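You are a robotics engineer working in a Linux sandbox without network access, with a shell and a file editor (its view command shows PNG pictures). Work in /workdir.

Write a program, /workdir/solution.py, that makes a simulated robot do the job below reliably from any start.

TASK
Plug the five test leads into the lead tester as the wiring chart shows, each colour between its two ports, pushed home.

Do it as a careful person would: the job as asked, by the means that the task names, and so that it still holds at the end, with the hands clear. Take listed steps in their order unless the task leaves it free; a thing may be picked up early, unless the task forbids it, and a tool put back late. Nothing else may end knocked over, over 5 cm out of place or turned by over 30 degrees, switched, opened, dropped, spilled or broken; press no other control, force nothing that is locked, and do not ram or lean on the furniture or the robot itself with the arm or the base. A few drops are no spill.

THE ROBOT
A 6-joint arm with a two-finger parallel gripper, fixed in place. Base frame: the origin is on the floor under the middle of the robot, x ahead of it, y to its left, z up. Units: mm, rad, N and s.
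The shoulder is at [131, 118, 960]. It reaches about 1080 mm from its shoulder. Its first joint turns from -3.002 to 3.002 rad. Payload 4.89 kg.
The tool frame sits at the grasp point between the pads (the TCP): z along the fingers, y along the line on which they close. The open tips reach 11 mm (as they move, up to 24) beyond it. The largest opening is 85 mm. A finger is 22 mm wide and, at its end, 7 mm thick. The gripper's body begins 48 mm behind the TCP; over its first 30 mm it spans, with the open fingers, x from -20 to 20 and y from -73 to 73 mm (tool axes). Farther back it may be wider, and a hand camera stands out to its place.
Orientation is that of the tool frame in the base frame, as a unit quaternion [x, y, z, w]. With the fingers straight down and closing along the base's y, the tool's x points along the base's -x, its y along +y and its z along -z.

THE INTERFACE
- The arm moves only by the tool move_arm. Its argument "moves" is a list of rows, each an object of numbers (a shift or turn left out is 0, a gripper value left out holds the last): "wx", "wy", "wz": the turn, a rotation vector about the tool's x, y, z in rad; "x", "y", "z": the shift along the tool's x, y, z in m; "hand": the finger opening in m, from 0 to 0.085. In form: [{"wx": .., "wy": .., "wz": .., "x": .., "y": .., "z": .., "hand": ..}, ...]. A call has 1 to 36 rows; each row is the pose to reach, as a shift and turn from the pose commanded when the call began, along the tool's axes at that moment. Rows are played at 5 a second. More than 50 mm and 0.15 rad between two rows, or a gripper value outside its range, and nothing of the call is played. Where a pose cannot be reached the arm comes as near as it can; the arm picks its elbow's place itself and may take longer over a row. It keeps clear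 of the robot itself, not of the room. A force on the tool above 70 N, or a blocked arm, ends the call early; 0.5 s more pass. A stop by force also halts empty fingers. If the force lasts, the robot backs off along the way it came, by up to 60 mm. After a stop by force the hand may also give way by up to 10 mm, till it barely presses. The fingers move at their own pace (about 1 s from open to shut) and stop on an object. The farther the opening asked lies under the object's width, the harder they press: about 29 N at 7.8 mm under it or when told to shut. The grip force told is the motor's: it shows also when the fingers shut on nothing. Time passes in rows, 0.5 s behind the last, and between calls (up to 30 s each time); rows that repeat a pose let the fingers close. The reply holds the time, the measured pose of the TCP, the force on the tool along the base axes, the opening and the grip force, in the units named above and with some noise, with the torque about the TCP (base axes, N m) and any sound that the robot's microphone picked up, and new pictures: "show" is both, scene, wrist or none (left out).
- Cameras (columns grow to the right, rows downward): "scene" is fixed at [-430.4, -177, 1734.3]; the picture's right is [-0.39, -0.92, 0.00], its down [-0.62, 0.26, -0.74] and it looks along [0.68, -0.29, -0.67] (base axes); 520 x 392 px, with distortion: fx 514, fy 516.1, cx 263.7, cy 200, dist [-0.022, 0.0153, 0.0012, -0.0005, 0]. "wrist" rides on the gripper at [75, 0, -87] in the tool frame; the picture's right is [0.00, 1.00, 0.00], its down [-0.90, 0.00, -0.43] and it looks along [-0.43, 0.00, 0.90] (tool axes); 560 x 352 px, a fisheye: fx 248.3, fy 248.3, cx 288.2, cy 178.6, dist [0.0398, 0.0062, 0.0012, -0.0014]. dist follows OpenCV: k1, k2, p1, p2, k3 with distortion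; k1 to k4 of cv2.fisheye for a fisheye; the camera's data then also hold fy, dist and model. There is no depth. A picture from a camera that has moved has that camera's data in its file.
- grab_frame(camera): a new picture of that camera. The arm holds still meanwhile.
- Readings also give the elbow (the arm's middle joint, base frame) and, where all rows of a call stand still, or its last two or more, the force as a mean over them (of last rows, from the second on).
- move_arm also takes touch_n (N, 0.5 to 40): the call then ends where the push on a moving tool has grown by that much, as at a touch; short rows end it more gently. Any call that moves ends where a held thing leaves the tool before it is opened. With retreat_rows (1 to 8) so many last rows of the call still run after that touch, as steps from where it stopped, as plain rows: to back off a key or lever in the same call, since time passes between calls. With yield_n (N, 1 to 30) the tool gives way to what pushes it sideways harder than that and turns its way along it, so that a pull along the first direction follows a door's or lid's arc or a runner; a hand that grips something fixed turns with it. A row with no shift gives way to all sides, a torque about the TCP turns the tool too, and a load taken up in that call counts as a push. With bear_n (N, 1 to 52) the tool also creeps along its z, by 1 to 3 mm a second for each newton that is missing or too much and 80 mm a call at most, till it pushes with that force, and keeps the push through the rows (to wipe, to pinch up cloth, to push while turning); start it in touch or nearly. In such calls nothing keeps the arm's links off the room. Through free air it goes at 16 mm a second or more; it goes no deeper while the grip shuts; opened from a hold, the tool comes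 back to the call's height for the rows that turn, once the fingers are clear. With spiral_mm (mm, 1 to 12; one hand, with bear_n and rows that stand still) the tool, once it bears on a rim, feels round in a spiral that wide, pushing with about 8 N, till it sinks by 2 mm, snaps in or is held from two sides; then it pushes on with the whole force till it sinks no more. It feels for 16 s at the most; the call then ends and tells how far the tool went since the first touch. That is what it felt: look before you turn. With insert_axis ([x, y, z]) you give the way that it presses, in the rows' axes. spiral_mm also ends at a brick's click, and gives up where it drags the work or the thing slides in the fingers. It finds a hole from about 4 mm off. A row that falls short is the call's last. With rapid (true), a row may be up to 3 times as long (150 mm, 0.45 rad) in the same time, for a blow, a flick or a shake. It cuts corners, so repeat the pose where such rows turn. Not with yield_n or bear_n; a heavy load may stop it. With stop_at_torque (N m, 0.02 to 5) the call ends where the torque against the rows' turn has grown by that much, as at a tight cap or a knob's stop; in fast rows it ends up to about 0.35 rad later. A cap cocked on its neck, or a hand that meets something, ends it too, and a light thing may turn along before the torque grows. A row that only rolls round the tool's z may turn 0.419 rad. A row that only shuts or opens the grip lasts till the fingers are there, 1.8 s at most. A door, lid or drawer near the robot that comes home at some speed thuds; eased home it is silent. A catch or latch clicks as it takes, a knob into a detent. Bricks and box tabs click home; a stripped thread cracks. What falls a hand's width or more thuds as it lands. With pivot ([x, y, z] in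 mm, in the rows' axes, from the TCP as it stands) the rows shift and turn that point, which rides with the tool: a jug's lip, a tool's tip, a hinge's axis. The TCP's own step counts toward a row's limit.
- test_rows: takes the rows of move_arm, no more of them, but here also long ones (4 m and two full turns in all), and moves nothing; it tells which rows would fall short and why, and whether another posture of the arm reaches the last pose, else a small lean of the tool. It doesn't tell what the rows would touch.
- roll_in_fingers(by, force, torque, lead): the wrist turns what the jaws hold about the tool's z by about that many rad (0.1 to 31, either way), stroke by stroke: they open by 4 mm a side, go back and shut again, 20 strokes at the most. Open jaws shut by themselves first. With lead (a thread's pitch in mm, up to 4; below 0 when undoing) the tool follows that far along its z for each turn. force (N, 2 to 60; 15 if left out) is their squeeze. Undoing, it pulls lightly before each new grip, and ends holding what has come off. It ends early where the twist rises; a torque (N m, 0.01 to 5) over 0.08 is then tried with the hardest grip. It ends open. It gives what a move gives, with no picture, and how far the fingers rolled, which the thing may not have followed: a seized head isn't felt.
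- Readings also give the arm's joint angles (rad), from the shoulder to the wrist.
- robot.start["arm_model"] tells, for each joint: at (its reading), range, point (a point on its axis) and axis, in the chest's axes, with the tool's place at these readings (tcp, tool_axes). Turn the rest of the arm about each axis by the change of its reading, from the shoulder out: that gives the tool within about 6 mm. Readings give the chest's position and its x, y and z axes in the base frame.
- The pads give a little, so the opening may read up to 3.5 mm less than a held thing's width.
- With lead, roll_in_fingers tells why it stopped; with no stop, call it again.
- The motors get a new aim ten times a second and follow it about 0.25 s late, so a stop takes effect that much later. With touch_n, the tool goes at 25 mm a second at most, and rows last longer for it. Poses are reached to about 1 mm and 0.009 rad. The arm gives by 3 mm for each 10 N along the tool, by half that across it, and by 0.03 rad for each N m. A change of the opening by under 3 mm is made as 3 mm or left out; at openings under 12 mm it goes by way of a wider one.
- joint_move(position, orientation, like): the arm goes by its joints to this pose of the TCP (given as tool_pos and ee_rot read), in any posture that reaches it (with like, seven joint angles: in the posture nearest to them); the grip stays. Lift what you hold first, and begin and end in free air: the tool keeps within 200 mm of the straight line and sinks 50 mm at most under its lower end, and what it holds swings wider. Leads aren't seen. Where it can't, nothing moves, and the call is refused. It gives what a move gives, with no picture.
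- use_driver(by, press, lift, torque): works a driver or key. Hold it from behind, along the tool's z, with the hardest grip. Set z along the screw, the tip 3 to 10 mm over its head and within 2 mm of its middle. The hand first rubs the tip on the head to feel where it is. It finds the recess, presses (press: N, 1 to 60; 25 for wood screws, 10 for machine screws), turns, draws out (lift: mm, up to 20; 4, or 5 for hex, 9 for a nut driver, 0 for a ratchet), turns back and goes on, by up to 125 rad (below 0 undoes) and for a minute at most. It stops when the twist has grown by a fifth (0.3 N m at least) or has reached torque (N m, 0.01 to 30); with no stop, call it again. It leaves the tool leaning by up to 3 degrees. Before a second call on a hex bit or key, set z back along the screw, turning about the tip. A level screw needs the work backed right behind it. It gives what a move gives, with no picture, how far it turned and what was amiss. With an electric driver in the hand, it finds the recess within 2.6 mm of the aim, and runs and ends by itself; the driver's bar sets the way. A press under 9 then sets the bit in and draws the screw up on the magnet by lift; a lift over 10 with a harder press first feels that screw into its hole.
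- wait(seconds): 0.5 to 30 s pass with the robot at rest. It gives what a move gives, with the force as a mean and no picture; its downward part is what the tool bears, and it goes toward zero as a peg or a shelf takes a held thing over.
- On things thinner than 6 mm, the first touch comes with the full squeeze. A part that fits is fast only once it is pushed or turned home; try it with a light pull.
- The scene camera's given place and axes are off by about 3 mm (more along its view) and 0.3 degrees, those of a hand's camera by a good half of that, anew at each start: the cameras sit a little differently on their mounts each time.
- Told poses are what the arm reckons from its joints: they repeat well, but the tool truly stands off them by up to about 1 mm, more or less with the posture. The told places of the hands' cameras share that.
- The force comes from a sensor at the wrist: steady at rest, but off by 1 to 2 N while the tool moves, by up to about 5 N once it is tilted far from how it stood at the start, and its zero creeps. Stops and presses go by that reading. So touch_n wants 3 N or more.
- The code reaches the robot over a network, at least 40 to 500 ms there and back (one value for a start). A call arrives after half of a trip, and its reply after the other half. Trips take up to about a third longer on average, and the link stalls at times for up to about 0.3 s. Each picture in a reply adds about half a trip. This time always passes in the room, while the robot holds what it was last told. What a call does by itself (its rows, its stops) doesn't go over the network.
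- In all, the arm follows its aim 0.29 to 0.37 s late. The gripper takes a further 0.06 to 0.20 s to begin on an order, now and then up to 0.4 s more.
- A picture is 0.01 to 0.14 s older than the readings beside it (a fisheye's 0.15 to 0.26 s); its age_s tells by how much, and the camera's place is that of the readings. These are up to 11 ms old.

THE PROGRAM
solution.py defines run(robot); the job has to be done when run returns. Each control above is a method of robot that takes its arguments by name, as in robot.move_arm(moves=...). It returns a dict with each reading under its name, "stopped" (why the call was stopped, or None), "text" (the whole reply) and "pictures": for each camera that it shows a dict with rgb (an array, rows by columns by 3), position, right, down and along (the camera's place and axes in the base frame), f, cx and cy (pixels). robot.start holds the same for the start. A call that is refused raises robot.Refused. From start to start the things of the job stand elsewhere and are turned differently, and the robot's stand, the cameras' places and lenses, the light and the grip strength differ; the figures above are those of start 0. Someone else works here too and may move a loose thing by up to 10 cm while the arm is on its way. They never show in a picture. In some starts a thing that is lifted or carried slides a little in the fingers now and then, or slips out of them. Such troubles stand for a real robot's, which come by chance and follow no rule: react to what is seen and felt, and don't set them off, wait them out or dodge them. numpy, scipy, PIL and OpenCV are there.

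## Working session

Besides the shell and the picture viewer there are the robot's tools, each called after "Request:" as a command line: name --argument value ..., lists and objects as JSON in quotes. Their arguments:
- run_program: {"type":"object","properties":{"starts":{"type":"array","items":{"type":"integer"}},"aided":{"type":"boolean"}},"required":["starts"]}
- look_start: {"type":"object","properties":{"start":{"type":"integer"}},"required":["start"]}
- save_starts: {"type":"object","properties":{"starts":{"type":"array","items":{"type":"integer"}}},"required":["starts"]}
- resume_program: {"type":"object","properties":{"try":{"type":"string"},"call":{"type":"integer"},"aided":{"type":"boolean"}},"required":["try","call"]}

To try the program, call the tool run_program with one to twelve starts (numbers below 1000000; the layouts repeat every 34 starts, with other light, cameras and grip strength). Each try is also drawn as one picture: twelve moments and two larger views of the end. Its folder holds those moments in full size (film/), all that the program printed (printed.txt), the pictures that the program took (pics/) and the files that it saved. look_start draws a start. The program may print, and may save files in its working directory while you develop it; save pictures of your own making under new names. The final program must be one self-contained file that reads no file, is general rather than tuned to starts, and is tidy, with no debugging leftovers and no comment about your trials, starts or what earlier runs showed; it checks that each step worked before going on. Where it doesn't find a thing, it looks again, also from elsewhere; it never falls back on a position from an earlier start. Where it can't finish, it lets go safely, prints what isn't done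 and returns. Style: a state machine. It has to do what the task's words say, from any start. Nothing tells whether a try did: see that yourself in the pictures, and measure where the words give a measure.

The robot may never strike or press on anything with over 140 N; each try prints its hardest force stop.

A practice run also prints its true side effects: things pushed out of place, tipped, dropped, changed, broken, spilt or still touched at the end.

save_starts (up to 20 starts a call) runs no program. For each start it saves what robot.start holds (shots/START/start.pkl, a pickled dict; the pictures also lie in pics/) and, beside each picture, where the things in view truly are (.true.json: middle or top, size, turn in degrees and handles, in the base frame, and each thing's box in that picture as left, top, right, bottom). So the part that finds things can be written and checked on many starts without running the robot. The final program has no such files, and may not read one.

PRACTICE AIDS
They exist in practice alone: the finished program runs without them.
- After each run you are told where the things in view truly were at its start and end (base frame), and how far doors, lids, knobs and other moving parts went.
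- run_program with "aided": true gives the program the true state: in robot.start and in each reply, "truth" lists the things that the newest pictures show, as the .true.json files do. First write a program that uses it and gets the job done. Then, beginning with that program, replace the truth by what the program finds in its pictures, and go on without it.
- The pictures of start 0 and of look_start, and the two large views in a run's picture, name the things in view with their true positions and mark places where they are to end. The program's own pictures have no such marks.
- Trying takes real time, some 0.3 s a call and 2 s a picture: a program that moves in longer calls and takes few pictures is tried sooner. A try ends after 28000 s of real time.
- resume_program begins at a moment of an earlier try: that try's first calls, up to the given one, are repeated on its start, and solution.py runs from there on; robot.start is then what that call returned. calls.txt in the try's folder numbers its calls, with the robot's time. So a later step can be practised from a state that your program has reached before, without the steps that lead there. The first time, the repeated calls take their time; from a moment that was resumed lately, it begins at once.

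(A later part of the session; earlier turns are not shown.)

View /workdir/tmp/m.png

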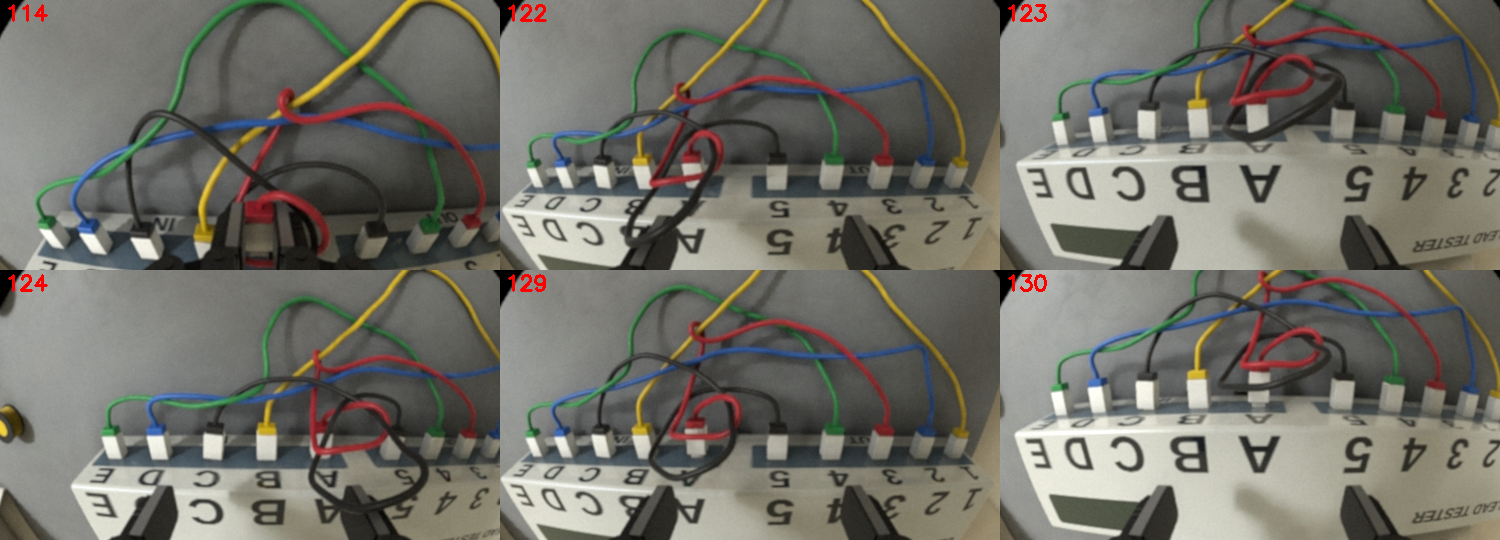

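```bash
cd /workdir/src; cat a_head.py b_edges.py c_tester.py
```

```text
"""Plugs five test leads into the lead tester as its wiring chart shows.

Once the tester is found, all work is done in its frame: the origin lies on its face, midway
along the row of ports; x points out of the face, y from the digits to the letters, z up.
A plug's frame has x towards its cord and y across its wide side, so that a plug which is
home has the tester's axes. Lengths are in mm, angles in rad.
"""
import itertools
from collections import Counter
from dataclasses import dataclass, replace
from functools import cache, cached_property

import cv2
import numpy as np
from scipy.signal import find_peaks
from scipy.spatial import cKDTree
from scipy.spatial.transform import Rotation

COLOURS = ("yellow", "blue", "red", "green", "black")
PORT_NAMES = "12345ABCDE"
PORT_Y = np.array([-208., -164., -120., -76., -32., 32., 76., 120., 164., 208.])
TABLE = -40.0
LID = 45.0
TESTER_HALF_LENGTH = 233.0
TESTER_DEPTH = 96.0
TABLE_END = -TESTER_HALF_LENGTH - 40

# A plug's parts as (middle along x, half sizes).
NOSE = (-13.75, (4.25, 5.0, 3.6))
BODY = (1.6, (11.1, 7.4, 5.6))
COLLAR = (15.3, (2.6, 6.55, 5.25))
NOSE_TIP = 18.5
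COLLAR_END = 18.0
HOME = 9.5
CORD_LENGTH = 440.0

PAD = 11.0
FINGER_TIP = 24.0
MOST_HEADING = 2.2


# ---------------------------------------------------------------- geometry

class Pose:
    def __init__(self, p=(0, 0, 0), R=np.eye(3)):
        self.p = np.array(p, float)
        self.R = np.array(R, float)

    def __matmul__(self, other):
        return Pose(self.apply(other.p), self.R @ other.R)

    def inverse(self):
        return Pose(-self.p @ self.R, self.R.T)

    def apply(self, points):
        return np.asarray(points) @ self.R.T + self.p

    def local(self, points):
        return (np.asarray(points) - self.p) @ self.R

    def shifted(self, by):
        return Pose(self.p + by, self.R)

    def stepped(self, step):
        return self @ Pose(step[:3], turn(*step[3:]))

    def step_to(self, other):
        return np.r_[self.local(other.p), Rotation.from_matrix(self.R.T @ other.R).as_rotvec()]

    @property
    def heading(self):
        return np.arctan2(self.R[1, 0], self.R[0, 0])


def turn(x=0.0, y=0.0, z=0.0):
    return cv2.Rodrigues(np.array([x, y, z], float))[0]


def hand_axes(heading=0.0, lean=0.0, roll=0.0):
    """Fingers down, the camera's side towards the heading and the hand leaning that way."""
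    return turn(z=heading) @ turn(x=roll) @ turn(y=lean) @ np.diag([1.0, -1.0, -1.0])


def grid(*axes):
    return np.stack(np.meshgrid(*axes, indexing="ij"), -1)


def disc(size):
    return cv2.getStructuringElement(cv2.MORPH_ELLIPSE, (size, size))


def hand_underside(y, opening):
    """How far the gripper reaches along the tool's z, at each distance y from its middle."""
    tip = np.interp(opening, (28, 55, 85), (FINGER_TIP, 21, 11))
    out = np.abs(y) - opening / 2
    finger = np.interp(out, (7.5, 8.5, 12, 14, 32, 36, 58, 59),
                       (0, -9, -9, -38, -41, -60, -85, -999)) + tip
    return np.where(out < 0, -45.0, finger)


# ---------------------------------------------------------------- pictures

class View:
    """A picture with its camera, placed in a frame of choice."""

    def __init__(self, picture, frame=Pose(), tool=None, opening=85.0):
        self.picture = picture
        self.frame = frame
        self.opening = opening
        left, _, right = np.linalg.svd(
            np.column_stack([picture["right"], picture["down"], picture["along"]]))
        self.camera = frame.inverse() @ Pose(picture["position"], left @ right)
        self.tool = tool and frame.inverse() @ tool

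    def project(self, points):
        c, k = self.picture, self.picture["dist"]
        x, y, z = np.moveaxis(self.camera.local(points), -1, 0)
        if c["model"] == "fisheye":
            r = np.maximum(np.hypot(x, y), 1e-6)
            angle = np.arctan2(r, z)
            a2 = angle * angle
            scale = angle * (1 + a2 * (k[0] + a2 * (k[1] + a2 * (k[2] + a2 * k[3])))) / r
            u, v, seen = x * scale, y * scale, angle < 1.08
        else:
            seen = z > np.hypot(x, y)
            x, y = x / np.where(seen, z, np.inf), y / np.where(seen, z, np.inf)
            r2 = x * x + y * y
            scale = 1 + r2 * (k[0] + r2 * (k[1] + r2 * k[4]))
            u = x * scale + 2 * k[2] * x * y + k[3] * (r2 + 2 * x * x)
            v = y * scale + k[2] * (r2 + 2 * y * y) + 2 * k[3] * x * y
        u, v = c["cx"] + c["f"] * u, c["cy"] + c.get("fy", c["f"]) * v
        rows, columns = c["rgb"].shape[:2]
        seen &= (u > 2) & (u < columns - 3) & (v > 2) & (v < rows - 3)
        return np.stack([u, v], -1), seen

    def clear_of_hand(self, points, margin=3.0):
        """Which points the gripper does not hide."""
        clear = np.ones(np.shape(points)[:-1], bool)
        if self.tool is None:
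            return clear
        eye = self.tool.local(self.camera.p)
        ray = self.tool.local(points) - eye
        for x in (PAD + margin, 0.0, -PAD - margin):
            part = (x - eye[0]) / np.minimum(ray[..., 0], -1e-6)
            y, z = np.abs(eye[1] + part * ray[..., 1]), eye[2] + part * ray[..., 2]
            reach = np.maximum(hand_underside(y + margin, self.opening),
                               hand_underside(np.maximum(y - 3 * margin, 0), self.opening))
            clear &= (part > 1) | (z > reach + margin)
        return clear

    def read(self, image, points):
        """The image's values at these points, and where they are seen."""
        pixels, seen = self.project(points)
        return sample(image, pixels), seen & self.clear_of_hand(points)

    @cached_property
    def balanced(self):
        """The picture in units of its usual grey."""
        rgb = cv2.GaussianBlur(self.picture["rgb"].astype(np.float32), (0, 0), 0.6) + 4
        rows, columns = rgb.shape[:2]
        middle = rgb[:rows // 2:3, columns // 5:-columns // 5:3].reshape(-1, 3)
        grey = middle.mean(1, keepdims=True)
        return rgb / (np.median(middle / grey, axis=0) * np.median(grey))

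    @cached_property
    def channels(self):
        """Brightness, whiteness, and how much each pixel shows of each lead's colour."""
        grey = self.balanced.mean(2)
        plain = np.float32((np.ptp(self.balanced, axis=2) < 0.15) & (grey > 0.5) & (grey < 1.35))
        usual = ((cv2.GaussianBlur(plain * grey, (0, 0), 14) + 0.02)
                 / (cv2.GaussianBlur(plain, (0, 0), 14) + 0.02))
        red, green, blue = np.moveaxis(self.balanced, -1, 0) / usual
        return {
            "grey": grey / usual,
            "white": np.minimum(np.minimum(red, green), blue),
            "warm": 1.3 * red - 0.8 * blue,
            "yellow": np.minimum(red, green) - blue,
            "blue": blue - np.maximum(red, green),
            "red": red - 1.2 * np.maximum(green, blue) + 0.2 * blue,
            "green": 1.5 * (green - np.maximum(red, blue)),
            "black": 1 - np.maximum(np.maximum(red, green), blue),
        }

    @cached_property
    def open_pixels(self):
        """Where the hand's camera sees the room: 1 there, 0 on the gripper and outside the lens."""
        c = self.picture
        rows, columns = c["rgb"].shape[:2]
        v, u = np.moveaxis(grid(np.arange(0, rows, 2) - c["cy"], np.arange(0, columns, 2) - c["cx"]), -1, 0) / c["f"]
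        angle = np.hypot(u, v) / (1 + c["dist"][0] * (u * u + v * v))
        rays = np.stack([u, v, np.hypot(u, v) / np.tan(angle + 1e-9)], -1)
        rays /= np.linalg.norm(rays, axis=-1, keepdims=True) + 1e-9
        clear = self.clear_of_hand(self.camera.apply(300 * rays)) & (angle < 1.08)
        return cv2.resize(np.float32(clear), (columns, rows))

    @cached_property
    def cord_signs(self):
        """For each lead, how much a pixel speaks for (+) or against (-) the middle of its cord."""
        channels = self.channels
        pixels_per_mm = self.picture["f"] / (self.camera.p[2] - TABLE - 15)
        signs = {colour: np.clip(channels[colour] / np.maximum(0.3, 0.6 * channels["grey"]) * 1.4 - 0.4, 0, 1)
                 for colour in COLOURS[:4]}
        things = np.max([*signs.values(), np.clip((channels["white"] - 1.15) / 0.2, 0, 1)], axis=0)
        # A black cord is a thin dark line with a gleam along its middle; shadows are paler.
        light = np.where(things > 0.3, np.float32(1), np.minimum(1 - channels["black"], 1.1))
        solid = cv2.morphologyEx(light, cv2.MORPH_OPEN, disc(2 * round(pixels_per_mm) + 1))
        ground = cv2.morphologyEx(solid, cv2.MORPH_CLOSE, disc(2 * round(6 * pixels_per_mm) + 1))
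        signs["black"] = np.clip((0.88 - solid / ground) / 0.26, 0, 1)
        return {colour: cv2.GaussianBlur(np.maximum(sign, 0.35 * things) - 0.35, (0, 0), 1.2 * pixels_per_mm)
                * self.open_pixels for colour, sign in signs.items()}


def sample(image, pixels):
    flat = pixels.reshape(-1, 2).astype(np.float32)
    padded = np.pad(flat, ((0, -len(flat) % 256), (0, 0))).reshape(-1, 256, 2)
    values = cv2.remap(image, padded, None, cv2.INTER_LINEAR, borderMode=cv2.BORDER_REPLICATE)
    return values.reshape(-1, *image.shape[2:])[:len(flat)].reshape(pixels.shape[:-1] + image.shape[2:])


# ---------------------------------------------------------------- fitting a known shape to pictures

@dataclass
class Fit:
    pose: Pose
    quality: float
    support: float


def match_edges(view, pose, outline, reach):
    """Looks for each edge point of the outline within `reach` pixels of where the pose puts it.

    For an eye's place and an upward direction, an outline gives points, their edges' directions
    and the channel in which each edge's left side is the brighter. Returns how each point's offset
    changes with the pose, the offsets found, and how clear they are.
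    """
    points, along, channels = outline(pose.local(view.camera.p), pose.R[2])
    pixels, seen = view.project(pose.apply(points + np.vstack([np.zeros(3), np.eye(3)])[:, None]))
    seen = seen[0] & view.clear_of_hand(pose.apply(points))
    points, along, channels, pixels = points[seen], along[seen], channels[seen], pixels[:, seen]
    if not len(points):
        return np.zeros((0, 6)), np.zeros(0), np.zeros(0)
    slopes = pixels[1:] - pixels[0]
    direction = np.einsum("ni,inj->nj", along, slopes)
    length = np.linalg.norm(direction, axis=1, keepdims=True) + 1e-9
    left = direction[:, ::-1] * [1, -1] / length
    by_shift = np.einsum("nj,inj->ni", left, slopes)

    offsets = np.arange(-np.ceil(reach) - 1.5, np.ceil(reach) + 1.6, 0.5)
    probes = pixels[0][:, None] + offsets[:, None] * left[:, None]
    profile = np.empty(probes.shape[:2])
    for name in set(channels):
        profile[channels == name] = sample(view.channels[name], probes[channels == name])
    rise, offsets = profile[:, 4:] - profile[:, :-4], offsets[2:-2]
    peaks = (rise[:, 1:-1] >= rise[:, :-2]) & (rise[:, 1:-1] >= rise[:, 2:])
    merit = peaks * np.clip(rise[:, 1:-1], 0, 0.4) * np.exp(-0.7 * (offsets[1:-1] / reach) ** 2)
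    best = merit.argmax(1) + 1
    before, peak, after = (rise[np.arange(len(best)), best + k] for k in (-1, 0, 1))
    found = offsets[best] + 0.25 * np.clip((after - before) / (2 * peak - before - after + 1e-6), -1, 1)
    clearness = (merit.max(1) > 0) * np.clip((peak - 0.02) / 0.13, 0, 1)
    return np.hstack([by_shift, np.cross(points, by_shift)]), found, clearness


def fit_shape(views, outline, start, spread, reaches, expected=None):
    """The pose near `start` whose outline best meets the pictures' edges.

    `spread` tells how far it may plausibly lie from `expected`, along and about its own axes.
    """
    pose, expected = start, expected or start
    stiffness = 1 / np.square(spread)
    for reach in reaches:
        slopes, found, clearness = (np.concatenate(part) for part in
                                    zip(*(match_edges(view, pose, outline, reach) for view in views)))
        step = np.zeros(6)
        pull = stiffness * pose.step_to(expected)
        for tolerance in (0.7 * reach, 0.4 * reach, 0.25 * reach):
            weighted = slopes.T * (clearness / (0.15 * reach ** 2 + 0.15)
                                   / (1 + ((found - slopes @ step) / tolerance) ** 2) ** 2)
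            step = np.linalg.solve(weighted @ slopes + np.diag(stiffness), weighted @ found + pull)
        pose = pose.stepped(step)
    agreement = clearness * np.exp(-((found - slopes @ step) / 0.8) ** 2)
    return Fit(pose, agreement.sum() / (len(agreement) + 3), agreement.sum())


# ---------------------------------------------------------------- the tester and its chart

def lid_pattern(step):
    """The dark marks on the tester's lid: a row of port names and a display."""
    x, y = np.moveaxis(grid(np.arange(-90, -1, step), np.arange(-230, 231, step)), -1, 0)
    names = (np.abs(y[..., None] - PORT_Y).min(-1) < 10) & (abs(x + 17) < 13)
    display = (abs(y - 160) < 56) & (abs(x + 72) < 16)
    return cv2.GaussianBlur(np.float32(0.7 * names + display), (0, 0), 4 / step)


def correlate(image, pattern, floor):
    """Normalised correlation, by the pattern's first corner; the floor damps flat places."""
    pattern = pattern - pattern.mean()
    match = cv2.matchTemplate(image, pattern / np.linalg.norm(pattern), cv2.TM_CCORR)
    mean, square = (cv2.blur(a, pattern.shape[::-1], anchor=(0, 0))[:len(match), :match.shape[1]]
                    for a in (image, image * image))
    return match / np.sqrt(pattern.size * (np.maximum(square - mean * mean, 0) + floor))


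def tester_guesses(view, middle, radius, lid_heights, headings):
    """Places where the view shows something like the tester's lid, as (score, pose), best first."""
    step = 5.0
    pattern = lid_pattern(step)
    name_rows = 12
    span = np.arange(-radius, radius + 1, step)
    light = np.log(view.picture["rgb"].astype(np.float32).mean(2) + 10)
    guesses = []
    for height in lid_heights:
        top, seen = view.read(light, grid(span + middle[0], span + middle[1], [height])[:, :, 0])
        top = cv2.GaussianBlur(top, (0, 0), 0.8)
        marks = np.float32(np.clip(cv2.morphologyEx(top, cv2.MORPH_BLACKHAT, disc(11)), 0, 0.6) * seen)
        for heading in headings:
            spin = cv2.getRotationMatrix2D((radius / step, radius / step), -np.degrees(heading), 1)
            turned = cv2.warpAffine(marks, spin, marks.shape)
            whole = correlate(turned, pattern, 0.003)
            names = correlate(turned, pattern[name_rows:], 0.003)[name_rows:]
            _, score, _, (column, row) = cv2.minMaxLoc(np.minimum(whole, names) + whole + names)
            place = turn(z=heading) @ [span[row] + 90, span[column] + 230, height - LID]
            guesses.append((score / 3, Pose(place + [middle[0], middle[1], 0], turn(z=heading))))
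    return sorted(guesses, key=lambda guess: -guess[0])


def face_edges():
    """Edge points of the two dark strips on the tester's face and of the ports in them."""
    boxes = [(side * 119.8, 107.5, 17.0, 22, 5) for side in (-1, 1)]
    boxes += [(y, 5.45, 3.95, 2, 2) for y in PORT_Y]
    points, along = [], []
    for middle, half_y, half_z, count_y, count_z in boxes:
        for side in (-1, 1):
            for part in (np.arange(count_y) + 0.5) / count_y * 2 - 1:
                points.append((0, middle + part * half_y * 0.9, side * half_z))
                along.append((0, side, 0))
            for part in (np.arange(count_z) + 0.5) / count_z * 2 - 1:
                points.append((0, middle + side * half_y, part * half_z * 0.7))
                along.append((0, 0, -side))
    return np.array(points, float), np.array(along, float), np.full(len(points), "grey")


FACE_EDGES = face_edges()


def fit_tester(views, start, spread, reaches):
    return fit_shape(views, lambda eye, up: FACE_EDGES, start,
                     (spread, spread, spread, 0.002, 0.002, 0.002 * spread), reaches)


def fit_face(view, spread=1.5):
    """Where one view shows the tester, near the place where it is taken to be."""
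    return fit_tester([view], Pose(), spread, (4, 3, 2, 1.5, 1.5))


def trued(view):
    """The view with its camera's place corrected by the tester's face, if it shows enough of that."""
    face = fit_face(view)
    if face.support <= 20:
        return view
    return View(view.picture, view.frame @ face.pose, view.frame @ view.tool, view.opening)


def read_chart(view):
    """The chart's wiring as {colour: (digit port, letter port)}, or None.

    Just under the chart's row of sockets, ten lines run down side by side, spaced like the ports.
    """
    slope_up = np.array([-0.6, 0, 0.8])
    up, across = np.moveaxis(grid(np.arange(-130, 131, 1.5), np.arange(-320, 321, 1.0)), -1, 0)
    votes = Counter()
    for slant in np.arange(-0.12, 0.121, 0.02):
        points = [-215, 0, 93] + (up + slant * across)[..., None] * slope_up + across[..., None] * [0, 1, 0]
        rgb, seen = view.read(view.balanced, points)
        rgb = cv2.blur(rgb, (1, 3))
        ink = np.log(cv2.morphologyEx(rgb, cv2.MORPH_CLOSE, np.ones((1, 21))) / rgb) * seen[..., None]
        for row in ink:
            lines, _ = find_peaks(row.sum(1), prominence=0.25, distance=12)
            for first in range(len(lines) - 9):
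                ten = lines[first:first + 10]
                gaps = np.diff(ten) / np.diff(PORT_Y)
                if np.ptp(gaps) < 0.3 * gaps.mean():
                    votes[wiring_of(row[ten])] += 1
    votes.pop(None, None)
    ranked = votes.most_common(2) + [(None, 0)] * 2
    if ranked[0][1] < 4 + 3 * ranked[1][1]:
        return None
    return dict(zip(COLOURS, ranked[0][0]))


def wiring_of(inks):
    """Port pairs by colour from the light that ten lines take up, if each half has every colour."""
    known = np.array([(0.12, 0.22, 0.66), (0.56, 0.34, 0.10), (0.12, 0.45, 0.43),
                      (0.48, 0.17, 0.35), (0.33, 0.33, 0.33)])
    share = inks / inks.sum(1, keepdims=True)
    nearest = np.linalg.norm(share[:, None] - known, axis=2).argmin(1).tolist()
    if len(set(nearest[:5])) < 5 or len(set(nearest[5:])) < 5:
        return None
    return tuple((nearest.index(k), nearest.index(k, 5)) for k in range(5))
```

```bash
cd /workdir/src; cat d_plugs.py e_cords.py
```

```text
# ---------------------------------------------------------------- plugs

def plug_edges():
    """Points on the edges of a plug's three boxes, with the two faces that meet there."""
    rows = []
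    for part, (middle, half) in enumerate((NOSE, BODY, COLLAR)):
        for first, second, length in ((0, 1, 2), (1, 2, 0), (2, 0, 1)):
            count = 2 * max(1, round(half[length] / 3.5))
            for a, b, place in itertools.product((-1, 1), (-1, 1), (np.arange(count) + 0.5) / count * 2 - 1):
                one, other, along = np.eye(3)[[first, second, length]] * [[a], [b], [place]]
                rows.append(((one + other + along) * half + [middle, 0, 0], one, other, part))
    return tuple(np.array(column) for column in zip(*rows))


PLUG_EDGES = plug_edges()


def ray_span(points, eye, box, grow):
    """Where the lines from points (0) to the eye (1) enter and leave a box."""
    ray = eye - points + 1e-9
    ends = (np.multiply.outer((-1, 1), np.add(box[1], grow))[:, None] + [box[0], 0, 0] - points) / ray
    return ends.min(0).max(1), ends.max(0).min(1)


def plug_outline(colour, with_nose=True, light="white"):
    points, one, other, part = PLUG_EDGES
    along = np.cross(one, other)
    channels = np.where(part == 2, colour, light)

    def outline(eye, up):
        sight = eye - points
        sight /= np.linalg.norm(sight, axis=1, keepdims=True)
        facing = np.stack([(sight * one).sum(1), (sight * other).sum(1)])
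        sign = (facing[0] > 0) * 1.0 - (facing[1] > 0)
        lighter = (one - other) @ up
        crease = (facing.min(0) > 0.25) & (part == 1) & (np.abs(lighter) > 0.5)
        sign[crease] = np.sign(lighter[crease])
        for index, box in enumerate((NOSE, BODY, COLLAR)):
            if index == 0 and not with_nose:
                sign[part == 0] = 0
                continue
            enter, leave = ray_span(points, eye, box, 0.3)
            crossed = (part != index) & (enter < leave)
            white_on_white = (part < 2) & (index < 2)
            sign[crossed & (white_on_white | (leave > 0.008))] = 0
        keep = sign != 0
        return points[keep], along[keep] * sign[keep, None], channels[keep]

    return outline


@dataclass
class Plug:
    colour: str
    pose: Pose
    quality: float
    cord: np.ndarray = None

    @property
    def seen(self):
        return self.quality > 0.36

    @property
    def sure(self):
        return self.quality > 0.55

    @property
    def hangs(self):
        """Whether it is known only by a cord that runs off the table's end."""
        return not self.seen and self.cord[0, 1] < TABLE_END + 25

    @property
    def roll(self):
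        """How far it is rolled off its wide side, within a quarter turn either way."""
        return (np.arctan2(self.pose.R[2, 1], self.pose.R[2, 2]) + np.pi / 2) % np.pi - np.pi / 2

    @property
    def on_edge(self):
        return abs(self.roll) > 0.6


def upright(pose):
    """A plug looks and fits the same upside down."""
    return pose if pose.R[2, 2] >= 0 else pose.stepped(np.array([0, 0, 0, np.pi, 0, 0]))


def colour_mask(view, colour):
    low, high = (0.38, 0.55) if colour == "black" else (0.12, 0.35)
    return np.clip((view.channels[colour] - low) / (high - low), 0, 1)


def plug_patterns(step, headings):
    """What a plug looks like from above at each heading: its white part, and its collar."""
    span = np.arange(-27, 27.1, step)
    x, y, _ = np.stack([grid(span, span, [0]).reshape(-1, 3) @ turn(z=heading) for heading in headings]).T
    body = ((abs(x - 1) < 10) & (abs(y) < 6.5)) | ((abs(x + 13) < 4) & (abs(y) < 4))
    around = (abs(x + 5) < 20) & (abs(y) < 15) & ((abs(y) > 11) | (x < -21))
    collar = (abs(x - 16) < 2.5) & (abs(y) < 5.5)
    body, around, collar = (np.float32(part / part.sum(0)) for part in (body, around, collar))
    return len(span), body - 0.6 * around, collar - 1.3 * around


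def plug_guesses(view, colours, most=4):
    """Places where the view shows a white body next to a collar, as (score, colour, pose on the table)."""
    step, headings = 1.5, np.radians(np.arange(0, 360, 10))
    size, body, collar = plug_patterns(step, headings)
    plane = grid(np.arange(-50, 480, step), np.arange(-480, 480, step), [TABLE + 6])[:, :, 0]
    pixels, seen = view.project(plane)
    seen[seen] = view.clear_of_hand(plane[seen])
    white = sample(np.clip((view.channels["white"] - 1.05) / 0.3, 0, 1), pixels) * np.float32(seen)
    likely = (cv2.blur(white, (7, 7)) > 0.45) & (cv2.blur(white, (size, size)) < 0.65)

    def response(image, pattern, where):
        windows = np.lib.stride_tricks.sliding_window_view(np.pad(image, size // 2), (size, size))
        return np.maximum(windows[where].reshape(-1, size * size) @ pattern, 0)

    guesses = []
    for colour in colours:
        mask = sample(colour_mask(view, colour), pixels) * np.float32(seen)
        where = likely & (cv2.dilate(cv2.blur(mask, (3, 3)), disc(25)) > 0.4)
        scores, places = response(white, body, where) * response(mask, collar, where), plane[where]
        for _ in range(most):
            if not scores.size or scores.max() < 0.14:
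                break
            place, heading = np.unravel_index(scores.argmax(), scores.shape)
            guesses.append((scores.max(), colour, Pose(places[place], turn(z=headings[heading]))))
            scores[np.linalg.norm(places - places[place], axis=1) < 11] = 0
    return guesses


def fit_plug(views, colour, starts, reaches=(4, 3, 2.5, 2, 1.5, 1.5)):
    """The best fit of a plug from several starting poses."""
    outline = plug_outline(colour)
    spread = (6, 6, 6, 0.3, 0.2, 0.3)
    rough = sorted((fit_shape(views, outline, start, spread, reaches[:3]) for start in starts),
                   key=lambda fit: -fit.quality)
    best = max((fit_shape(views, outline, fit.pose, spread, reaches[2:]) for fit in rough[:3]),
               key=lambda fit: fit.quality)
    return Plug(colour, upright(best.pose), best.quality)


def lying_starts(view, pose):
    """A guess on the table, also raised towards the camera and rolled."""
    ray = view.camera.p - pose.p
    raised = [pose.shifted(ray * height / ray[2]) for height in (0, 10, 22, 35)]
    return raised + [pose.shifted(ray * 2 / ray[2]) @ Pose(R=turn(x=roll)) for roll in (-0.75, 0.75, np.pi / 2)]


def hanging_starts(view, pose):
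    """A guess on the table as a plug that is caught up in cords would look from there."""
    ray = view.camera.p - pose.p
    return [pose.shifted(ray * height / ray[2]) @ Pose(R=turn(z=yaw) @ turn(y=pitch) @ turn(x=roll))
            for height, (pitch, yaw), roll in itertools.product(
                (8, 17, 27, 40), ((0.5, 0), (-0.55, 0), (-1.1, -0.4), (-1.1, 0.4)), (0, np.pi / 2))]


def find_plugs(views, wanted, known):
    """The plugs in the views besides the known ones: at most wanted[colour] of each colour."""
    colours = [colour for colour in wanted if wanted[colour]]
    guesses = sorted(((*guess, view) for view in views for guess in plug_guesses(view, colours)),
                     key=lambda guess: -guess[0])
    sure, fitted = [], []
    for starts, radius in ((lying_starts, np.inf), (hanging_starts, 290)):
        for _, colour, pose, view in guesses:
            spot = view.project(pose.p)[0]
            explained = any(plug.colour == colour and np.linalg.norm(view.project(plug.pose.p)[0] - spot) < 7
                            for plug in sure + known)
            complete = sum(plug.colour == colour for plug in sure) >= wanted[colour]
            if explained or complete or np.linalg.norm(pose.p) > radius:
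                continue
            plug = fit_plug(views, colour, starts(view, pose))
            if is_new(plug, sure + known):
                fitted.append(plug)
                if plug.quality > 0.58:
                    sure.append(plug)
    plugs = []
    for plug in sorted(fitted, key=lambda plug: -plug.quality):
        if sum(other.colour == plug.colour for other in plugs) < wanted[plug.colour] and is_new(plug, plugs):
            plugs.append(plug)
    return plugs


def is_new(plug, known):
    """Whether a fit can be a loose plug, and not one of the known ones over again."""
    x, y, z = plug.pose.p
    if not plug.seen or x < 4 or z < TABLE - 10 or (np.hypot(x, y) > 330 and not plug.sure):
        return False
    return all(np.linalg.norm(other.pose.p - plug.pose.p) > (10 if plug.sure or other.colour != plug.colour else 32)
               for other in known)


def home_pose(port):
    return Pose((HOME, PORT_Y[port], 0))


def fit_seated(views, colour, port):
    """The plug of this colour as it sits in this port."""
    home, outline = home_pose(port), plug_outline(colour, with_nose=False)
    fit = max((fit_shape(views, outline, home.shifted([out, 0, 0]), (4, 1, 0.5, 0.02, 0.04, 0.03),
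                         (3, 2, 1.5, 1.5)) for out in (0, 5)), key=lambda fit: fit.quality)
    return Plug(colour, fit.pose, fit.quality)


def sticks_out(plug):
    """How much farther from the face a seated plug shows than one that is home."""
    return plug.pose.p[0] - HOME - 0.45


def fit_held(view, colour, expected, spread):
    """The plug between the fingers, seen against the tester's dark strip; it may have slid or tipped."""
    bare = View(view.picture, view.frame)
    outline = plug_outline(colour, light="warm")
    starts = [expected.stepped(np.array([shift * min(spread[0], 4), aside, shift * min(spread[2], 4), 0, tip, 0]))
              for shift, aside, tip in itertools.product((0, -1, 1, -2.2, 2.2), (0, -2.7, 2.7), (0, -0.2, 0.2))]
    fit = max((fit_shape([bare], outline, start, spread, (5, 4, 3, 2, 1.5, 1.2, 1.2), expected) for start in starts),
              key=lambda fit: fit.quality)
    return Plug(colour, fit.pose, fit.quality)


def foreign_cord_on(view, plug):
    """Whether another lead's colour shows on the plug's white part."""
    pixels, _ = view.project(plug.pose.apply(grid(np.arange(-17, 11.), np.arange(-4, 4.1), [5])))
    return any((sample(view.channels[colour], pixels) > 0.3).mean() > 0.06
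               for colour in COLOURS if colour not in (plug.colour, "black"))


# ---------------------------------------------------------------- cords

CORD_STEP = 5.0
BENDS = np.array([(np.cos(angle), np.sin(angle) * np.cos(side), np.sin(angle) * np.sin(side), cost)
                  for angle, count, cost in ((0, 1, 0), (0.17, 6, 0.03), (0.42, 8, 0.15), (0.95, 8, 0.6))
                  for side in np.arange(count) * 2 * np.pi / count])


def cord_evidence(views, colour, points):
    evidence = 0
    for view in views:
        pixels, seen = view.project(points)
        sign = seen * sample(view.cord_signs[colour], pixels)
        evidence = evidence + np.interp(sign, (-0.35, 0, 0.25, 0.65), (-0.7, 0, 0.35, 0.55))
    return evidence / len(views)


def trace_cord(views, plug, length, beam=200):
    """Follows a plug's cord through the views, keeping the best few paths at each step."""
    paths = plug.pose.apply([[(COLLAR_END - CORD_STEP, 0, 0), (COLLAR_END, 0, 0)]])
    scores = np.zeros(1)
    for _ in range(int(length / CORD_STEP)):
        ahead = (paths[:, -1] - paths[:, -2]) / CORD_STEP
        left = np.cross([0.01, 0, 1], ahead)
        left /= np.linalg.norm(left, axis=1, keepdims=True)
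        ways = np.einsum("bk,knj->nbj", BENDS[:, :3], np.stack([ahead, left, np.cross(ahead, left)]))
        ends = paths[:, -1, None] + CORD_STEP * ways
        earlier = np.diff(paths[:, -7:], axis=1)[:, :1] / CORD_STEP
        unlikely = (BENDS[:, 3] + 3 * ((ways * earlier).sum(2) < -0.4) + 0.6 * ways[..., 2] ** 4
                    + np.interp(ends[..., 2], (TABLE - 9, TABLE + 0.5, 8, 60), (3, 0, 0, 2)) + 3 * (ends[..., 0] < 2))
        total = (scores[:, None] + 2 * cord_evidence(views, plug.colour, ends) - unlikely).ravel()
        ends = ends.reshape(-1, 3)
        order = np.argsort(-total)
        _, first = np.unique(np.rint(ends[order] / 1.6) @ [1, 1e3, 1e6], return_index=True)
        keep = order[np.sort(first)[:beam]]
        paths, scores = np.concatenate([paths[keep // len(BENDS)], ends[keep, None]], axis=1), total[keep]
    path = paths[0, 1:]
    path = path[:np.cumsum(cord_evidence(views, plug.colour, path) - 0.05).argmax() + 2]
    path[path[:, 2] < TABLE + 4, 2] = TABLE + 2
    return path


def far_end(views, plug):
    """The plug at the other end of this one's cord, as far as the cord alone tells and the table goes."""
    cord = trace_cord(views, plug, CORD_LENGTH)
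    cord = cord[np.minimum.accumulate(cord[:, 1]) > TABLE_END][::-1]
    if len(cord) < 14:
        return None
    ahead, left, _ = cord[3] - cord[0]
    pose = Pose(cord[0], turn(z=np.arctan2(left, ahead))) @ Pose((-COLLAR_END, 0, 0))
    end = Plug(plug.colour, pose, 0.0, cord)
    return end if end.hangs or len(cord) >= 30 else None
```

```bash
cd /workdir/src; cat f_plan.py
```

```text
# ---------------------------------------------------------------- planning a grasp

def plug_points(pose):
    return pose.apply(np.vstack([grid(np.linspace(middle - half[0], middle + half[0], count),
                                      np.linspace(-half[1], half[1], 4), (-half[2], half[2])).reshape(-1, 3)
                                 for (middle, half), count in ((NOSE, 3), (BODY, 6), (COLLAR, 2))]))


def tester_points():
    length = np.arange(-TESTER_HALF_LENGTH, TESTER_HALF_LENGTH + 1, 4)
    return np.vstack([grid([0], length, np.linspace(TABLE, LID, 9)).reshape(-1, 3),
                      grid(np.linspace(-TESTER_DEPTH, -6, 7), length, [LID]).reshape(-1, 3)])


def overlap(points, opening, grow):
    """How deep points, in the tool's frame, lie in the way of a gripper grown by a margin."""
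    x, y, z = points.T
    out = np.abs(y) - opening / 2
    across = hand_underside(np.where(out < -grow, 0, opening / 2 + np.maximum(out - grow, 0)), opening)
    along = np.interp(np.abs(x) - grow, (11, 11.5, 15, 15.5, 21, 21.5, 48, 49),
                      (30, -10, -10, -45, -45, -78, -78, -999))
    camera = np.where((x > 40) & (x < 105) & (np.abs(y) < 35), -60, -999)
    return np.maximum(np.minimum(across, along), camera) - z


def priced(**choices):
    """Every combination of choices, cheapest first; each choice comes with what it costs."""
    combinations = itertools.product(*(choice.items() for choice in choices.values()))
    return sorted(((sum(cost for _, cost in combination), dict(zip(choices, (value for value, _ in combination))))
                   for combination in combinations), key=lambda option: option[0])


# Grasps that can take a plug straight to its port, and those that only serve to lay it down afresh.
DIRECT_GRASPS = priced(
    behind={7.5: 0, 5.5: 0.5, 10.5: 0.4, 13: 1.3}, lean={0.22: 0, 0.35: 0.15, 0.05: 0.4, 0.5: 0.8},
    yaw={0: 0, -0.16: 0.6, 0.16: 0.6}, opening={27: 0, 23: 0.2, 20: 0.6, 36: 0.7},
    aside={0: 0, -3: 0.3, 3: 0.3}, clearance={1.2: 0, 4.5: 0.7})
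PLUG_GRASPS = priced(
    behind={4: 0, -4: 0.3, 13: 0.3, -12: 0.9}, lean={0.22: 0, 0: 0.2, 0.5: 0.3},
    yaw={0: 0, -0.4: 0.8, 0.4: 0.8}, roll={0: 0, -0.25: 0.8, 0.25: 0.8},
    opening={27: 0, 21: 0.4, 38: 0.5}, clearance={1.2: 0, 4.5: 0.5})
CORD_GRASPS = priced(
    behind={length: 1.2 + length / 60 for length in (33, 43, 53, 68, 83, 98, 113, 133, 153, 178)},
    lean={0: 0, 0.25: 0.5, 0.5: 1}, yaw={0: 0, -0.5: 0.7, 0.5: 0.7}, roll={0: 0, -0.25: 1, 0.25: 1},
    opening={17: 0, 13: 0.3}, clearance={0.0: 0})
ENTRIES = np.array([(0, 0, 0)] + [(way * np.cos(side), way * np.sin(side), 0) for way in (7, 14, 21, 30)
                                  for side in np.arange(12) * np.pi / 6])


@dataclass
class Grasp:
    """Where the fingers shut. With an entry they first come down shut, that far beside `hover`,
    and move over and open there, so that raised cords stay outside the jaws.
    `plug` is the plug's pose, as it would be on a straight cord if the cord is what they take."""
    tool: Pose
    hover: Pose
    opening: float
    behind: float
    plug: Pose = None
    entry: np.ndarray = None
    cost: float = 0.0

    @property
    def on_cord(self):
        return self.behind > 25


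class GraspPlanner:
    """Weighs ways to take one plug among the tester, the other plugs and the cords."""

    def __init__(self, arm, plug, loose, seated, failed):
        self.arm, self.plug, self.failed = arm, plug, failed
        others = [other for other in loose if other is not plug]
        self.solid = np.vstack([tester_points()] + [plug_points(other.pose) for other in seated])
        self.solid = self.solid[np.abs(self.solid[:, 1] - plug.pose.p[1]) < 260]
        self.loose = np.vstack([np.zeros((0, 3))] + [plug_points(other.pose) for other in others])
        self.own = plug_points(plug.pose)

        own_cord = in_half_steps(plug.cord)
        cords = np.vstack([np.zeros((0, 3))] + [in_half_steps(other.cord) for other in others + seated
                                                if other.colour != plug.colour])
        for mate in others + seated:
            if mate.colour == plug.colour:
                points = in_half_steps(mate.cord)
                cords = np.vstack([cords, points[cKDTree(own_cord).query(points)[0] > 5]])
        self.cords = np.vstack([own_cord, cords])
        self.behind = np.r_[COLLAR_END + np.arange(len(own_cord)) * CORD_STEP / 2, np.full(len(cords), np.inf)]

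    def place(self, behind, lean, yaw, opening, clearance, roll=0.0, aside=0.0, direct=False):
        """The grasp for these choices and how far the fingers' ends pass its point; None if there is none."""
        pose, cord = self.plug.pose, self.plug.cord
        if behind < 25:
            point, heading, top = pose.apply([behind, 0, 0]), pose.heading, self.own[:, 2].max()
            lean -= np.arcsin(pose.R[2, 0])
            tilt = self.plug.roll
            if abs(tilt) > 0.75 and not direct:
                tilt -= np.copysign(np.pi / 2, tilt)
            roll += np.interp(abs(tilt), (0, 0.3, 0.55, 0.95), (0, 0.14, 0.18, 0.45)) * np.sign(tilt)
        else:
            index = round((behind - COLLAR_END) / CORD_STEP)
            if index + 2 >= len(cord):
                return None, 0
            point, (ahead, left, _) = cord[index], cord[index + 2] - cord[index - 2]
            heading, top = np.arctan2(left, ahead), cord[index - 2:index + 3, 2].max() + 3
        heading += yaw
        facing = Pose(point, turn(z=heading))
        if abs(heading) > (MOST_HEADING if behind < 25 else 1.8):
            heading, roll = heading - np.copysign(np.pi, heading), -roll
        axes = hand_axes(heading, np.clip(lean, -0.25, 0.52), roll)
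        corner = np.abs(axes[2, :2]) @ [PAD, opening / 2 + 7.5]
        beyond = min((point[2] - TABLE - clearance - corner) / -axes[2, 2], 7.0)
        tool = Pose(point + axes @ [0, aside, beyond - FINGER_TIP], axes)
        lowest = tool.apply([0, 0, FINGER_TIP])[2] - np.abs(axes[2, :2]) @ [PAD, 7.5]
        hover = tool.shifted(axes[:, 2] * (top + 2 - lowest) / axes[2, 2])
        return Grasp(tool, hover, opening, behind, pose if behind < 25 else facing @ Pose((-behind, 0, 0))), beyond

    def crowding(self, grasp):
        """What it costs to have the open fingers here, among plugs and low cords."""
        tool, opening = grasp.tool, grasp.opening

        def between(points):
            return (np.abs(points) < [PAD + 2, opening / 2, np.inf]).all(1) & (points[:, 2] < FINGER_TIP + 1.5)

        def hits(points, grow, depth=0.5):
            return overlap(points, opening, grow) > depth

        def share(flags):
            return min(flags.sum() / 3, 1)

        solid = tool.local(self.solid)
        if hits(solid, 3, -2).any() or between(solid).any():
            return np.inf
        loose = tool.local(self.loose)
        plugs = np.vstack([loose, tool.local(self.own)])
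        cost = (8 * hits(plugs, 0.5).any() + hits(plugs, 2).any() + 0.4 * hits(plugs, 3.5).any()
                + 8 * between(loose).any())

        cords = tool.local(self.cords)
        low = grasp.hover.local(self.cords)[:, 2] > FINGER_TIP - 3
        taken = np.abs(self.behind - max(grasp.behind, COLLAR_END)) < 25
        trapped = share(between(cords[low & ~taken]))
        if grasp.on_cord and trapped:
            return np.inf
        by_finger = np.abs(cords[:, 1]) < opening / 2 + 13
        return (cost + 6 * trapped + 2.5 * share(hits(cords[low], 1, -2)) + 0.6 * share(hits(cords[low], 3.5, -2.5))
                + 0.5 * share(hits(cords[~by_finger], 0, 8)))

    def way_in(self, grasp):
        """The best entry past raised cords and its cost; no entry if none is near."""
        cords = grasp.hover.local(self.cords)
        raised = ((cords[:, 2] < FINGER_TIP + 1) & (np.abs(cords[:, :2]) < 60).all(1)
                  & (np.abs(self.behind - max(grasp.behind, COLLAR_END)) >= 25))
        stiffness = np.interp(self.cords[raised, 0], (35, 70), (3, 1))
        cords, outer = cords[raised, :2], np.array([PAD + 2, grasp.opening / 2 + 12])
        if not (np.abs(cords) < outer + 2).all(1).any():
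            return None, 0
        entries = (ENTRIES @ grasp.hover.R)[:, None, :2]
        shut = np.array([PAD, 8.5])
        gaps = np.abs(cords - entries) - shut
        swept = ((cords > np.minimum(-outer, entries - shut)) & (cords < np.maximum(outer, entries + shut))).all(2)
        pushed = np.take_along_axis(outer - cords * np.sign(cords - entries), gaps.argmax(2)[..., None], 2)[..., 0]
        costs = (np.interp(gaps.max(2).min(1), (1, 4, 8), (8, 1.5, 0)) + 0.03 * np.linalg.norm(ENTRIES, axis=1)
                 + 0.03 * (swept * pushed * stiffness).max(1))
        for index in np.argsort(costs)[:8]:
            first = grasp.hover.shifted(ENTRIES[index])
            if (overlap(first.local(self.solid), 10, 3).max() < -2
                    and not (overlap(first.local(self.loose), 0, 2) > 0).any()):
                return ENTRIES[index], 0.3 + costs[index]
        return None, np.inf

    def cheapest(self, options, limit, port=None):
        """The cheapest of these grasps under the limit, which can go home in the port if one is given."""
        best = None
        for cost, choices in options:
            if cost >= limit:
                break
            grasp, beyond = self.place(**choices, direct=port is not None)
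            if not grasp:
                continue
            tool = grasp.tool
            slack = min(self.arm.slack(tool), self.arm.slack(tool.shifted(-60 * tool.R[:, 2])))
            if port is not None:
                held = held_pose(tool, self.plug.pose)
                if not can_go_home(held, 1.5):
                    continue
                slack = min(slack, self.arm.slack((home_pose(port) @ held.inverse()).shifted([-10, 0, 0])))
            cost += np.interp(slack, (5, 6, 30), (99, 2, 0)) + np.interp(beyond, (-3, -2.5, 0.5), (99, 3, 0))
            cost += sum(4 * np.exp(-np.linalg.norm(tool.step_to(old) / [8, 8, 8, 0.4, 0.4, 0.4]))
                        for old in self.failed)
            if cost < limit:
                cost += self.crowding(grasp)
            if cost < limit:
                grasp.entry, entry_cost = self.way_in(grasp)
                grasp.cost = cost + entry_cost
                if grasp.cost < limit:
                    limit, best = grasp.cost, grasp
        return best

    def direct(self, port, limit, most=None):
        if not self.plug.seen or abs(self.plug.roll) > 1.02:
            return None
        return self.cheapest(DIRECT_GRASPS[:most], limit, port)

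    def best(self, port):
        """A grasp that goes straight to the port, unless it is much riskier than one that does not."""
        best = self.direct(port, 7)
        limit = best.cost - 3.5 if best else 25
        for options in (PLUG_GRASPS if self.plug.seen else [], CORD_GRASPS):
            other = self.cheapest(options, limit)
            if other:
                best, limit = other, other.cost
        return best


def in_half_steps(cord):
    return np.insert(cord, np.arange(1, len(cord)), (cord[1:] + cord[:-1]) / 2, axis=0)


def held_pose(tool, plug):
    """The plug's pose in the tool's frame once the pads have centred and squared it."""
    inside = tool.inverse() @ plug
    ahead, _, deep = inside.R[:, 0]
    backwards = ahead < 0
    lean = np.arctan2(-deep, abs(ahead)) * (-1 if backwards else 1)
    return Pose(inside.p * [1, 0, 1], hand_axes(np.pi * backwards, lean).T)


def can_go_home(held, margin):
    """Whether the gripper stays off the tester with a plug, held like this, pushed home."""
    tool = Pose((HOME, 0, 0)) @ held.inverse()
    corners = tool.apply([(-PAD, 0, FINGER_TIP), (-15, 0, -10), (-15, 0, -40)])
    return held.R[0, 0] > 0 and corners[:, 0].min() > margin and -0.06 < np.arcsin(-tool.R[2, 0]) < 0.62


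def crossings(start, ends, cord):
    """How often the straight way from a point to each of the ends crosses a cord, seen from above."""
    ways, points = ends - start[:2], cord[:, :2] - start[:2]
    left = np.outer(ways[:, 0], points[:, 1]) > np.outer(ways[:, 1], points[:, 0])
    part = ways @ points[1:].T / (np.sum(ways * ways, axis=1, keepdims=True) + 1e-9)
    return np.sum((left[:, 1:] != left[:, :-1]) & (part > 0) & (part < 1), axis=1)


def free_spot(plug, grasp, port, loose, seated, earlier):
    """A pose on the table with room for the plug and the hand that lays it, away from where it lay earlier.

    Held far back on its cord, the plug is dragged there and trails behind the hand.
    The cord of a rolled plug is drawn out, since slack loops stand up and roll it.
    """
    spots = grid(np.arange(53, 260, 8.), np.arange(-205, 236, 8.)).reshape(-1, 2)
    way, behind = spots - plug.pose.p[:2], grasp.behind
    mate = next((other for other in seated if other.colour == plug.colour), None)
    draw_out = mate and plug.on_edge
    source = mate.pose.apply([80, 0, 0]) if draw_out else plug.cord[:int(max(behind, 0) / CORD_STEP) + 28][-1]
    trailing = source[:2] - spots
    if behind > 60:
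        headings = np.arctan2(way[:, 1], way[:, 0])
    elif plug.on_edge:
        headings = np.arctan2(trailing[:, 1], trailing[:, 0])
    else:
        headings = np.clip(np.arctan2(trailing[:, 1], np.maximum(trailing[:, 0], -40) + 50), -1.3, 1.3)
    back = np.column_stack([np.cos(headings), np.sin(headings)])
    hands = spots + behind * back
    most_heading = 2.0 if plug.on_edge else 1.5

    others = [other for other in loose + seated if other is not plug]
    foreign = [other.cord for other in others if other.colour != plug.colour]
    things = foreign + [other.cord[:14] for other in others] + [plug_points(other.pose) for other in others]
    tree = cKDTree(np.vstack(things + [[(0, 0, 0)]])[:, :2])
    room = np.min([tree.query(spots + along * back)[0] for along in (-10, 5, 20)], axis=0)
    merit = (np.interp(room, (0, 22, 34), (0, 40, 52)) + np.minimum(tree.query(hands)[0], 20)
             - 0.1 * np.linalg.norm(way, axis=1) - 0.04 * np.abs(spots[:, 1] - PORT_Y[port])
             - 0.3 * np.maximum(85 - spots[:, 0], 0) - 60 * np.maximum(np.abs(headings) - most_heading, 0)
             - np.linalg.norm(hands - np.clip(hands, (80, -230), (330, 260)), axis=1)
             - 12 * sum(crossings(grasp.tool.apply([0, 0, FINGER_TIP]), hands, cord) for cord in foreign))
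    for place in earlier:
        merit -= 25 * np.exp(-np.sum((spots - place[:2]) ** 2, axis=1) / 35 ** 2)
    if mate:
        drawn = np.linalg.norm(hands - mate.pose.apply([COLLAR_END, 0, 0])[:2], axis=1) + behind - COLLAR_END
        merit -= 2 * np.maximum(drawn - 365, 0)
    merit += 0.25 * np.minimum(drawn, 310) if draw_out else 0.1 * np.minimum(np.linalg.norm(trailing, axis=1), 130)
    best = merit.argmax()
    return Pose(np.r_[spots[best], TABLE + 6], turn(z=headings[best]))


# ---------------------------------------------------------------- planning the order

def likely_cord(port, other_end):
    """Roughly where a cord will lie, seen from above, between a port and the plug at its other end."""
    start, end = np.array([HOME + COLLAR_END, PORT_Y[port]]), other_end.apply([COLLAR_END, 0, 0])[:2]
    outward = np.array([1.0, 0.0]) + other_end.R[:2, 0] / 2
    part = np.linspace(0, 1, 50)[:, None]
    bulge = 4 * part * (1 - part) * outward / np.linalg.norm(outward)
    curves = start + part * (end - start) + np.arange(0, 240, 10)[:, None, None] * bulge
    lengths = np.linalg.norm(np.diff(curves, axis=1), axis=2).sum(1)
    return curves[np.abs(lengths - CORD_LENGTH + 35).argmin()]


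def hindrance(plug, cord, ports, blur):
    """How much a cord, known to within `blur`, and the plugs in these ports are in the way of taking a plug."""
    x, y, _ = plug.pose.apply([7.5, 0, 0])
    nearest = np.linalg.norm(cord[:, :2] - [x, y], axis=1).min(initial=999)
    overhang = sum(np.interp(abs(y - PORT_Y[port]), (22, 48), (1, 0)) for port in ports)
    return 70 / (22 + blur) * np.exp(-(nearest / (22 + blur)) ** 2) + overhang * np.interp(x, (30, 65), (3, 0))


def twisting(plug, mate, port):
    """What it costs to begin a lead with this move: carried across its mate, a plug twists the cord into a loop."""
    way, beside = PORT_Y[port] - plug.pose.p[1], mate.pose.p[1] - plug.pose.p[1]
    return 1.2 * (way * beside > 0 and abs(way) > 30) + 0.6 * (PORT_Y[port] * beside > 0)


def next_move(loose, seated, wiring, cost_now, reluctance):
    """The plug and port to begin with, so that cords come to lie on the waiting plugs as little as may be.

    `cost_now(plug, port)` tells what a move costs as things lie, and `reluctance(plug)` how much
    better it is put off. A lead's state is the moves made with it.
    """
    filled = {port for port in range(len(PORT_Y)) for plug in seated if abs(plug.pose.p[1] - PORT_Y[port]) < 20}

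    @cache
    def moves(colour, done):
        return [(index, port) for index, plug in enumerate(loose) for port in wiring[colour]
                if plug.colour == colour and port not in filled and all(index != i and port != p for i, p in done)]

    @cache
    def in_the_way(colour, done, index):
        plug = loose[index]
        ports = [port for port in wiring[colour] if port in filled] + [port for _, port in done]
        if not done:
            cords = [other.cord for other in loose + seated if other.colour == colour and other is not plug]
            return hindrance(plug, np.vstack(cords + [np.zeros((0, 3))]), ports, 0)
        if len(ports) == 2:
            return hindrance(plug, likely_cord(ports[0], home_pose(ports[1])), ports, 15)
        mates = [other for k, other in enumerate(loose) if other.colour == colour and k != done[0][0]]
        if not mates:
            return hindrance(plug, np.zeros((0, 2)), ports, 0)
        cord = likely_cord(ports[0], mates[0].pose)
        if plug is mates[0]:
            dragged = max(np.linalg.norm(cord[0] - cord[-1]) - 120, 0)
            return hindrance(plug, cord[:25], ports, 15) + 0.007 * dragged
        return hindrance(plug, cord, ports, 20)

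    def crossing(done, index, port):
        mates = [other for other in loose if other.colour == loose[index].colour and other is not loose[index]]
        return twisting(loose[index], mates[0], port) if mates and not done else 0

    @cache
    def peril(colour, done):
        """What it costs to leave a lead half done where other cords may sweep its loose plug off the table."""
        waiting = moves(colour, done)
        return np.interp(loose[waiting[0][0]].pose.p[1] - TABLE_END, (45, 105), (3, 0)) if len(waiting) == 1 else 0

    def successors(state):
        perils = [peril(colour, done) for colour, done in zip(COLOURS, state)]
        return [(index, port, crossing(done, index, port) + sum(perils) - perils[k],
                 state[:k] + (done + ((index, port),),) + state[k + 1:])
                for k, done in enumerate(state) for index, port in moves(COLOURS[k], done)]

    def foreseen(state, index):
        return sum(in_the_way(colour, done, index) for colour, done in zip(COLOURS, state))

    @cache
    def to_go(state):
        return min((foreseen(state, index) + extra + to_go(after) for index, _, extra, after in successors(state)),
                   default=0)

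    def lasting(index):
        """The part of a plug's present cost that waiting will not cure."""
        plug = loose[index]
        cords = [other.cord for other in loose if other.colour != plug.colour]
        if hindrance(plug, np.vstack(cords + [np.zeros((0, 3))]), [], 0) > 0.5:
            return 0
        return max(min(now[index, port] for k, port in now if k == index) - foreseen(start, index), 0)

    start = ((),) * len(COLOURS)
    now = {(index, port): cost_now(loose[index], port) for index, port, _, _ in successors(start)}
    costs = {(index, port): now[index, port] - lasting(index) + reluctance(loose[index]) + extra + to_go(after)
             for index, port, extra, after in successors(start)}
    index, port = min(costs, key=costs.get)
    return loose[index], port
```

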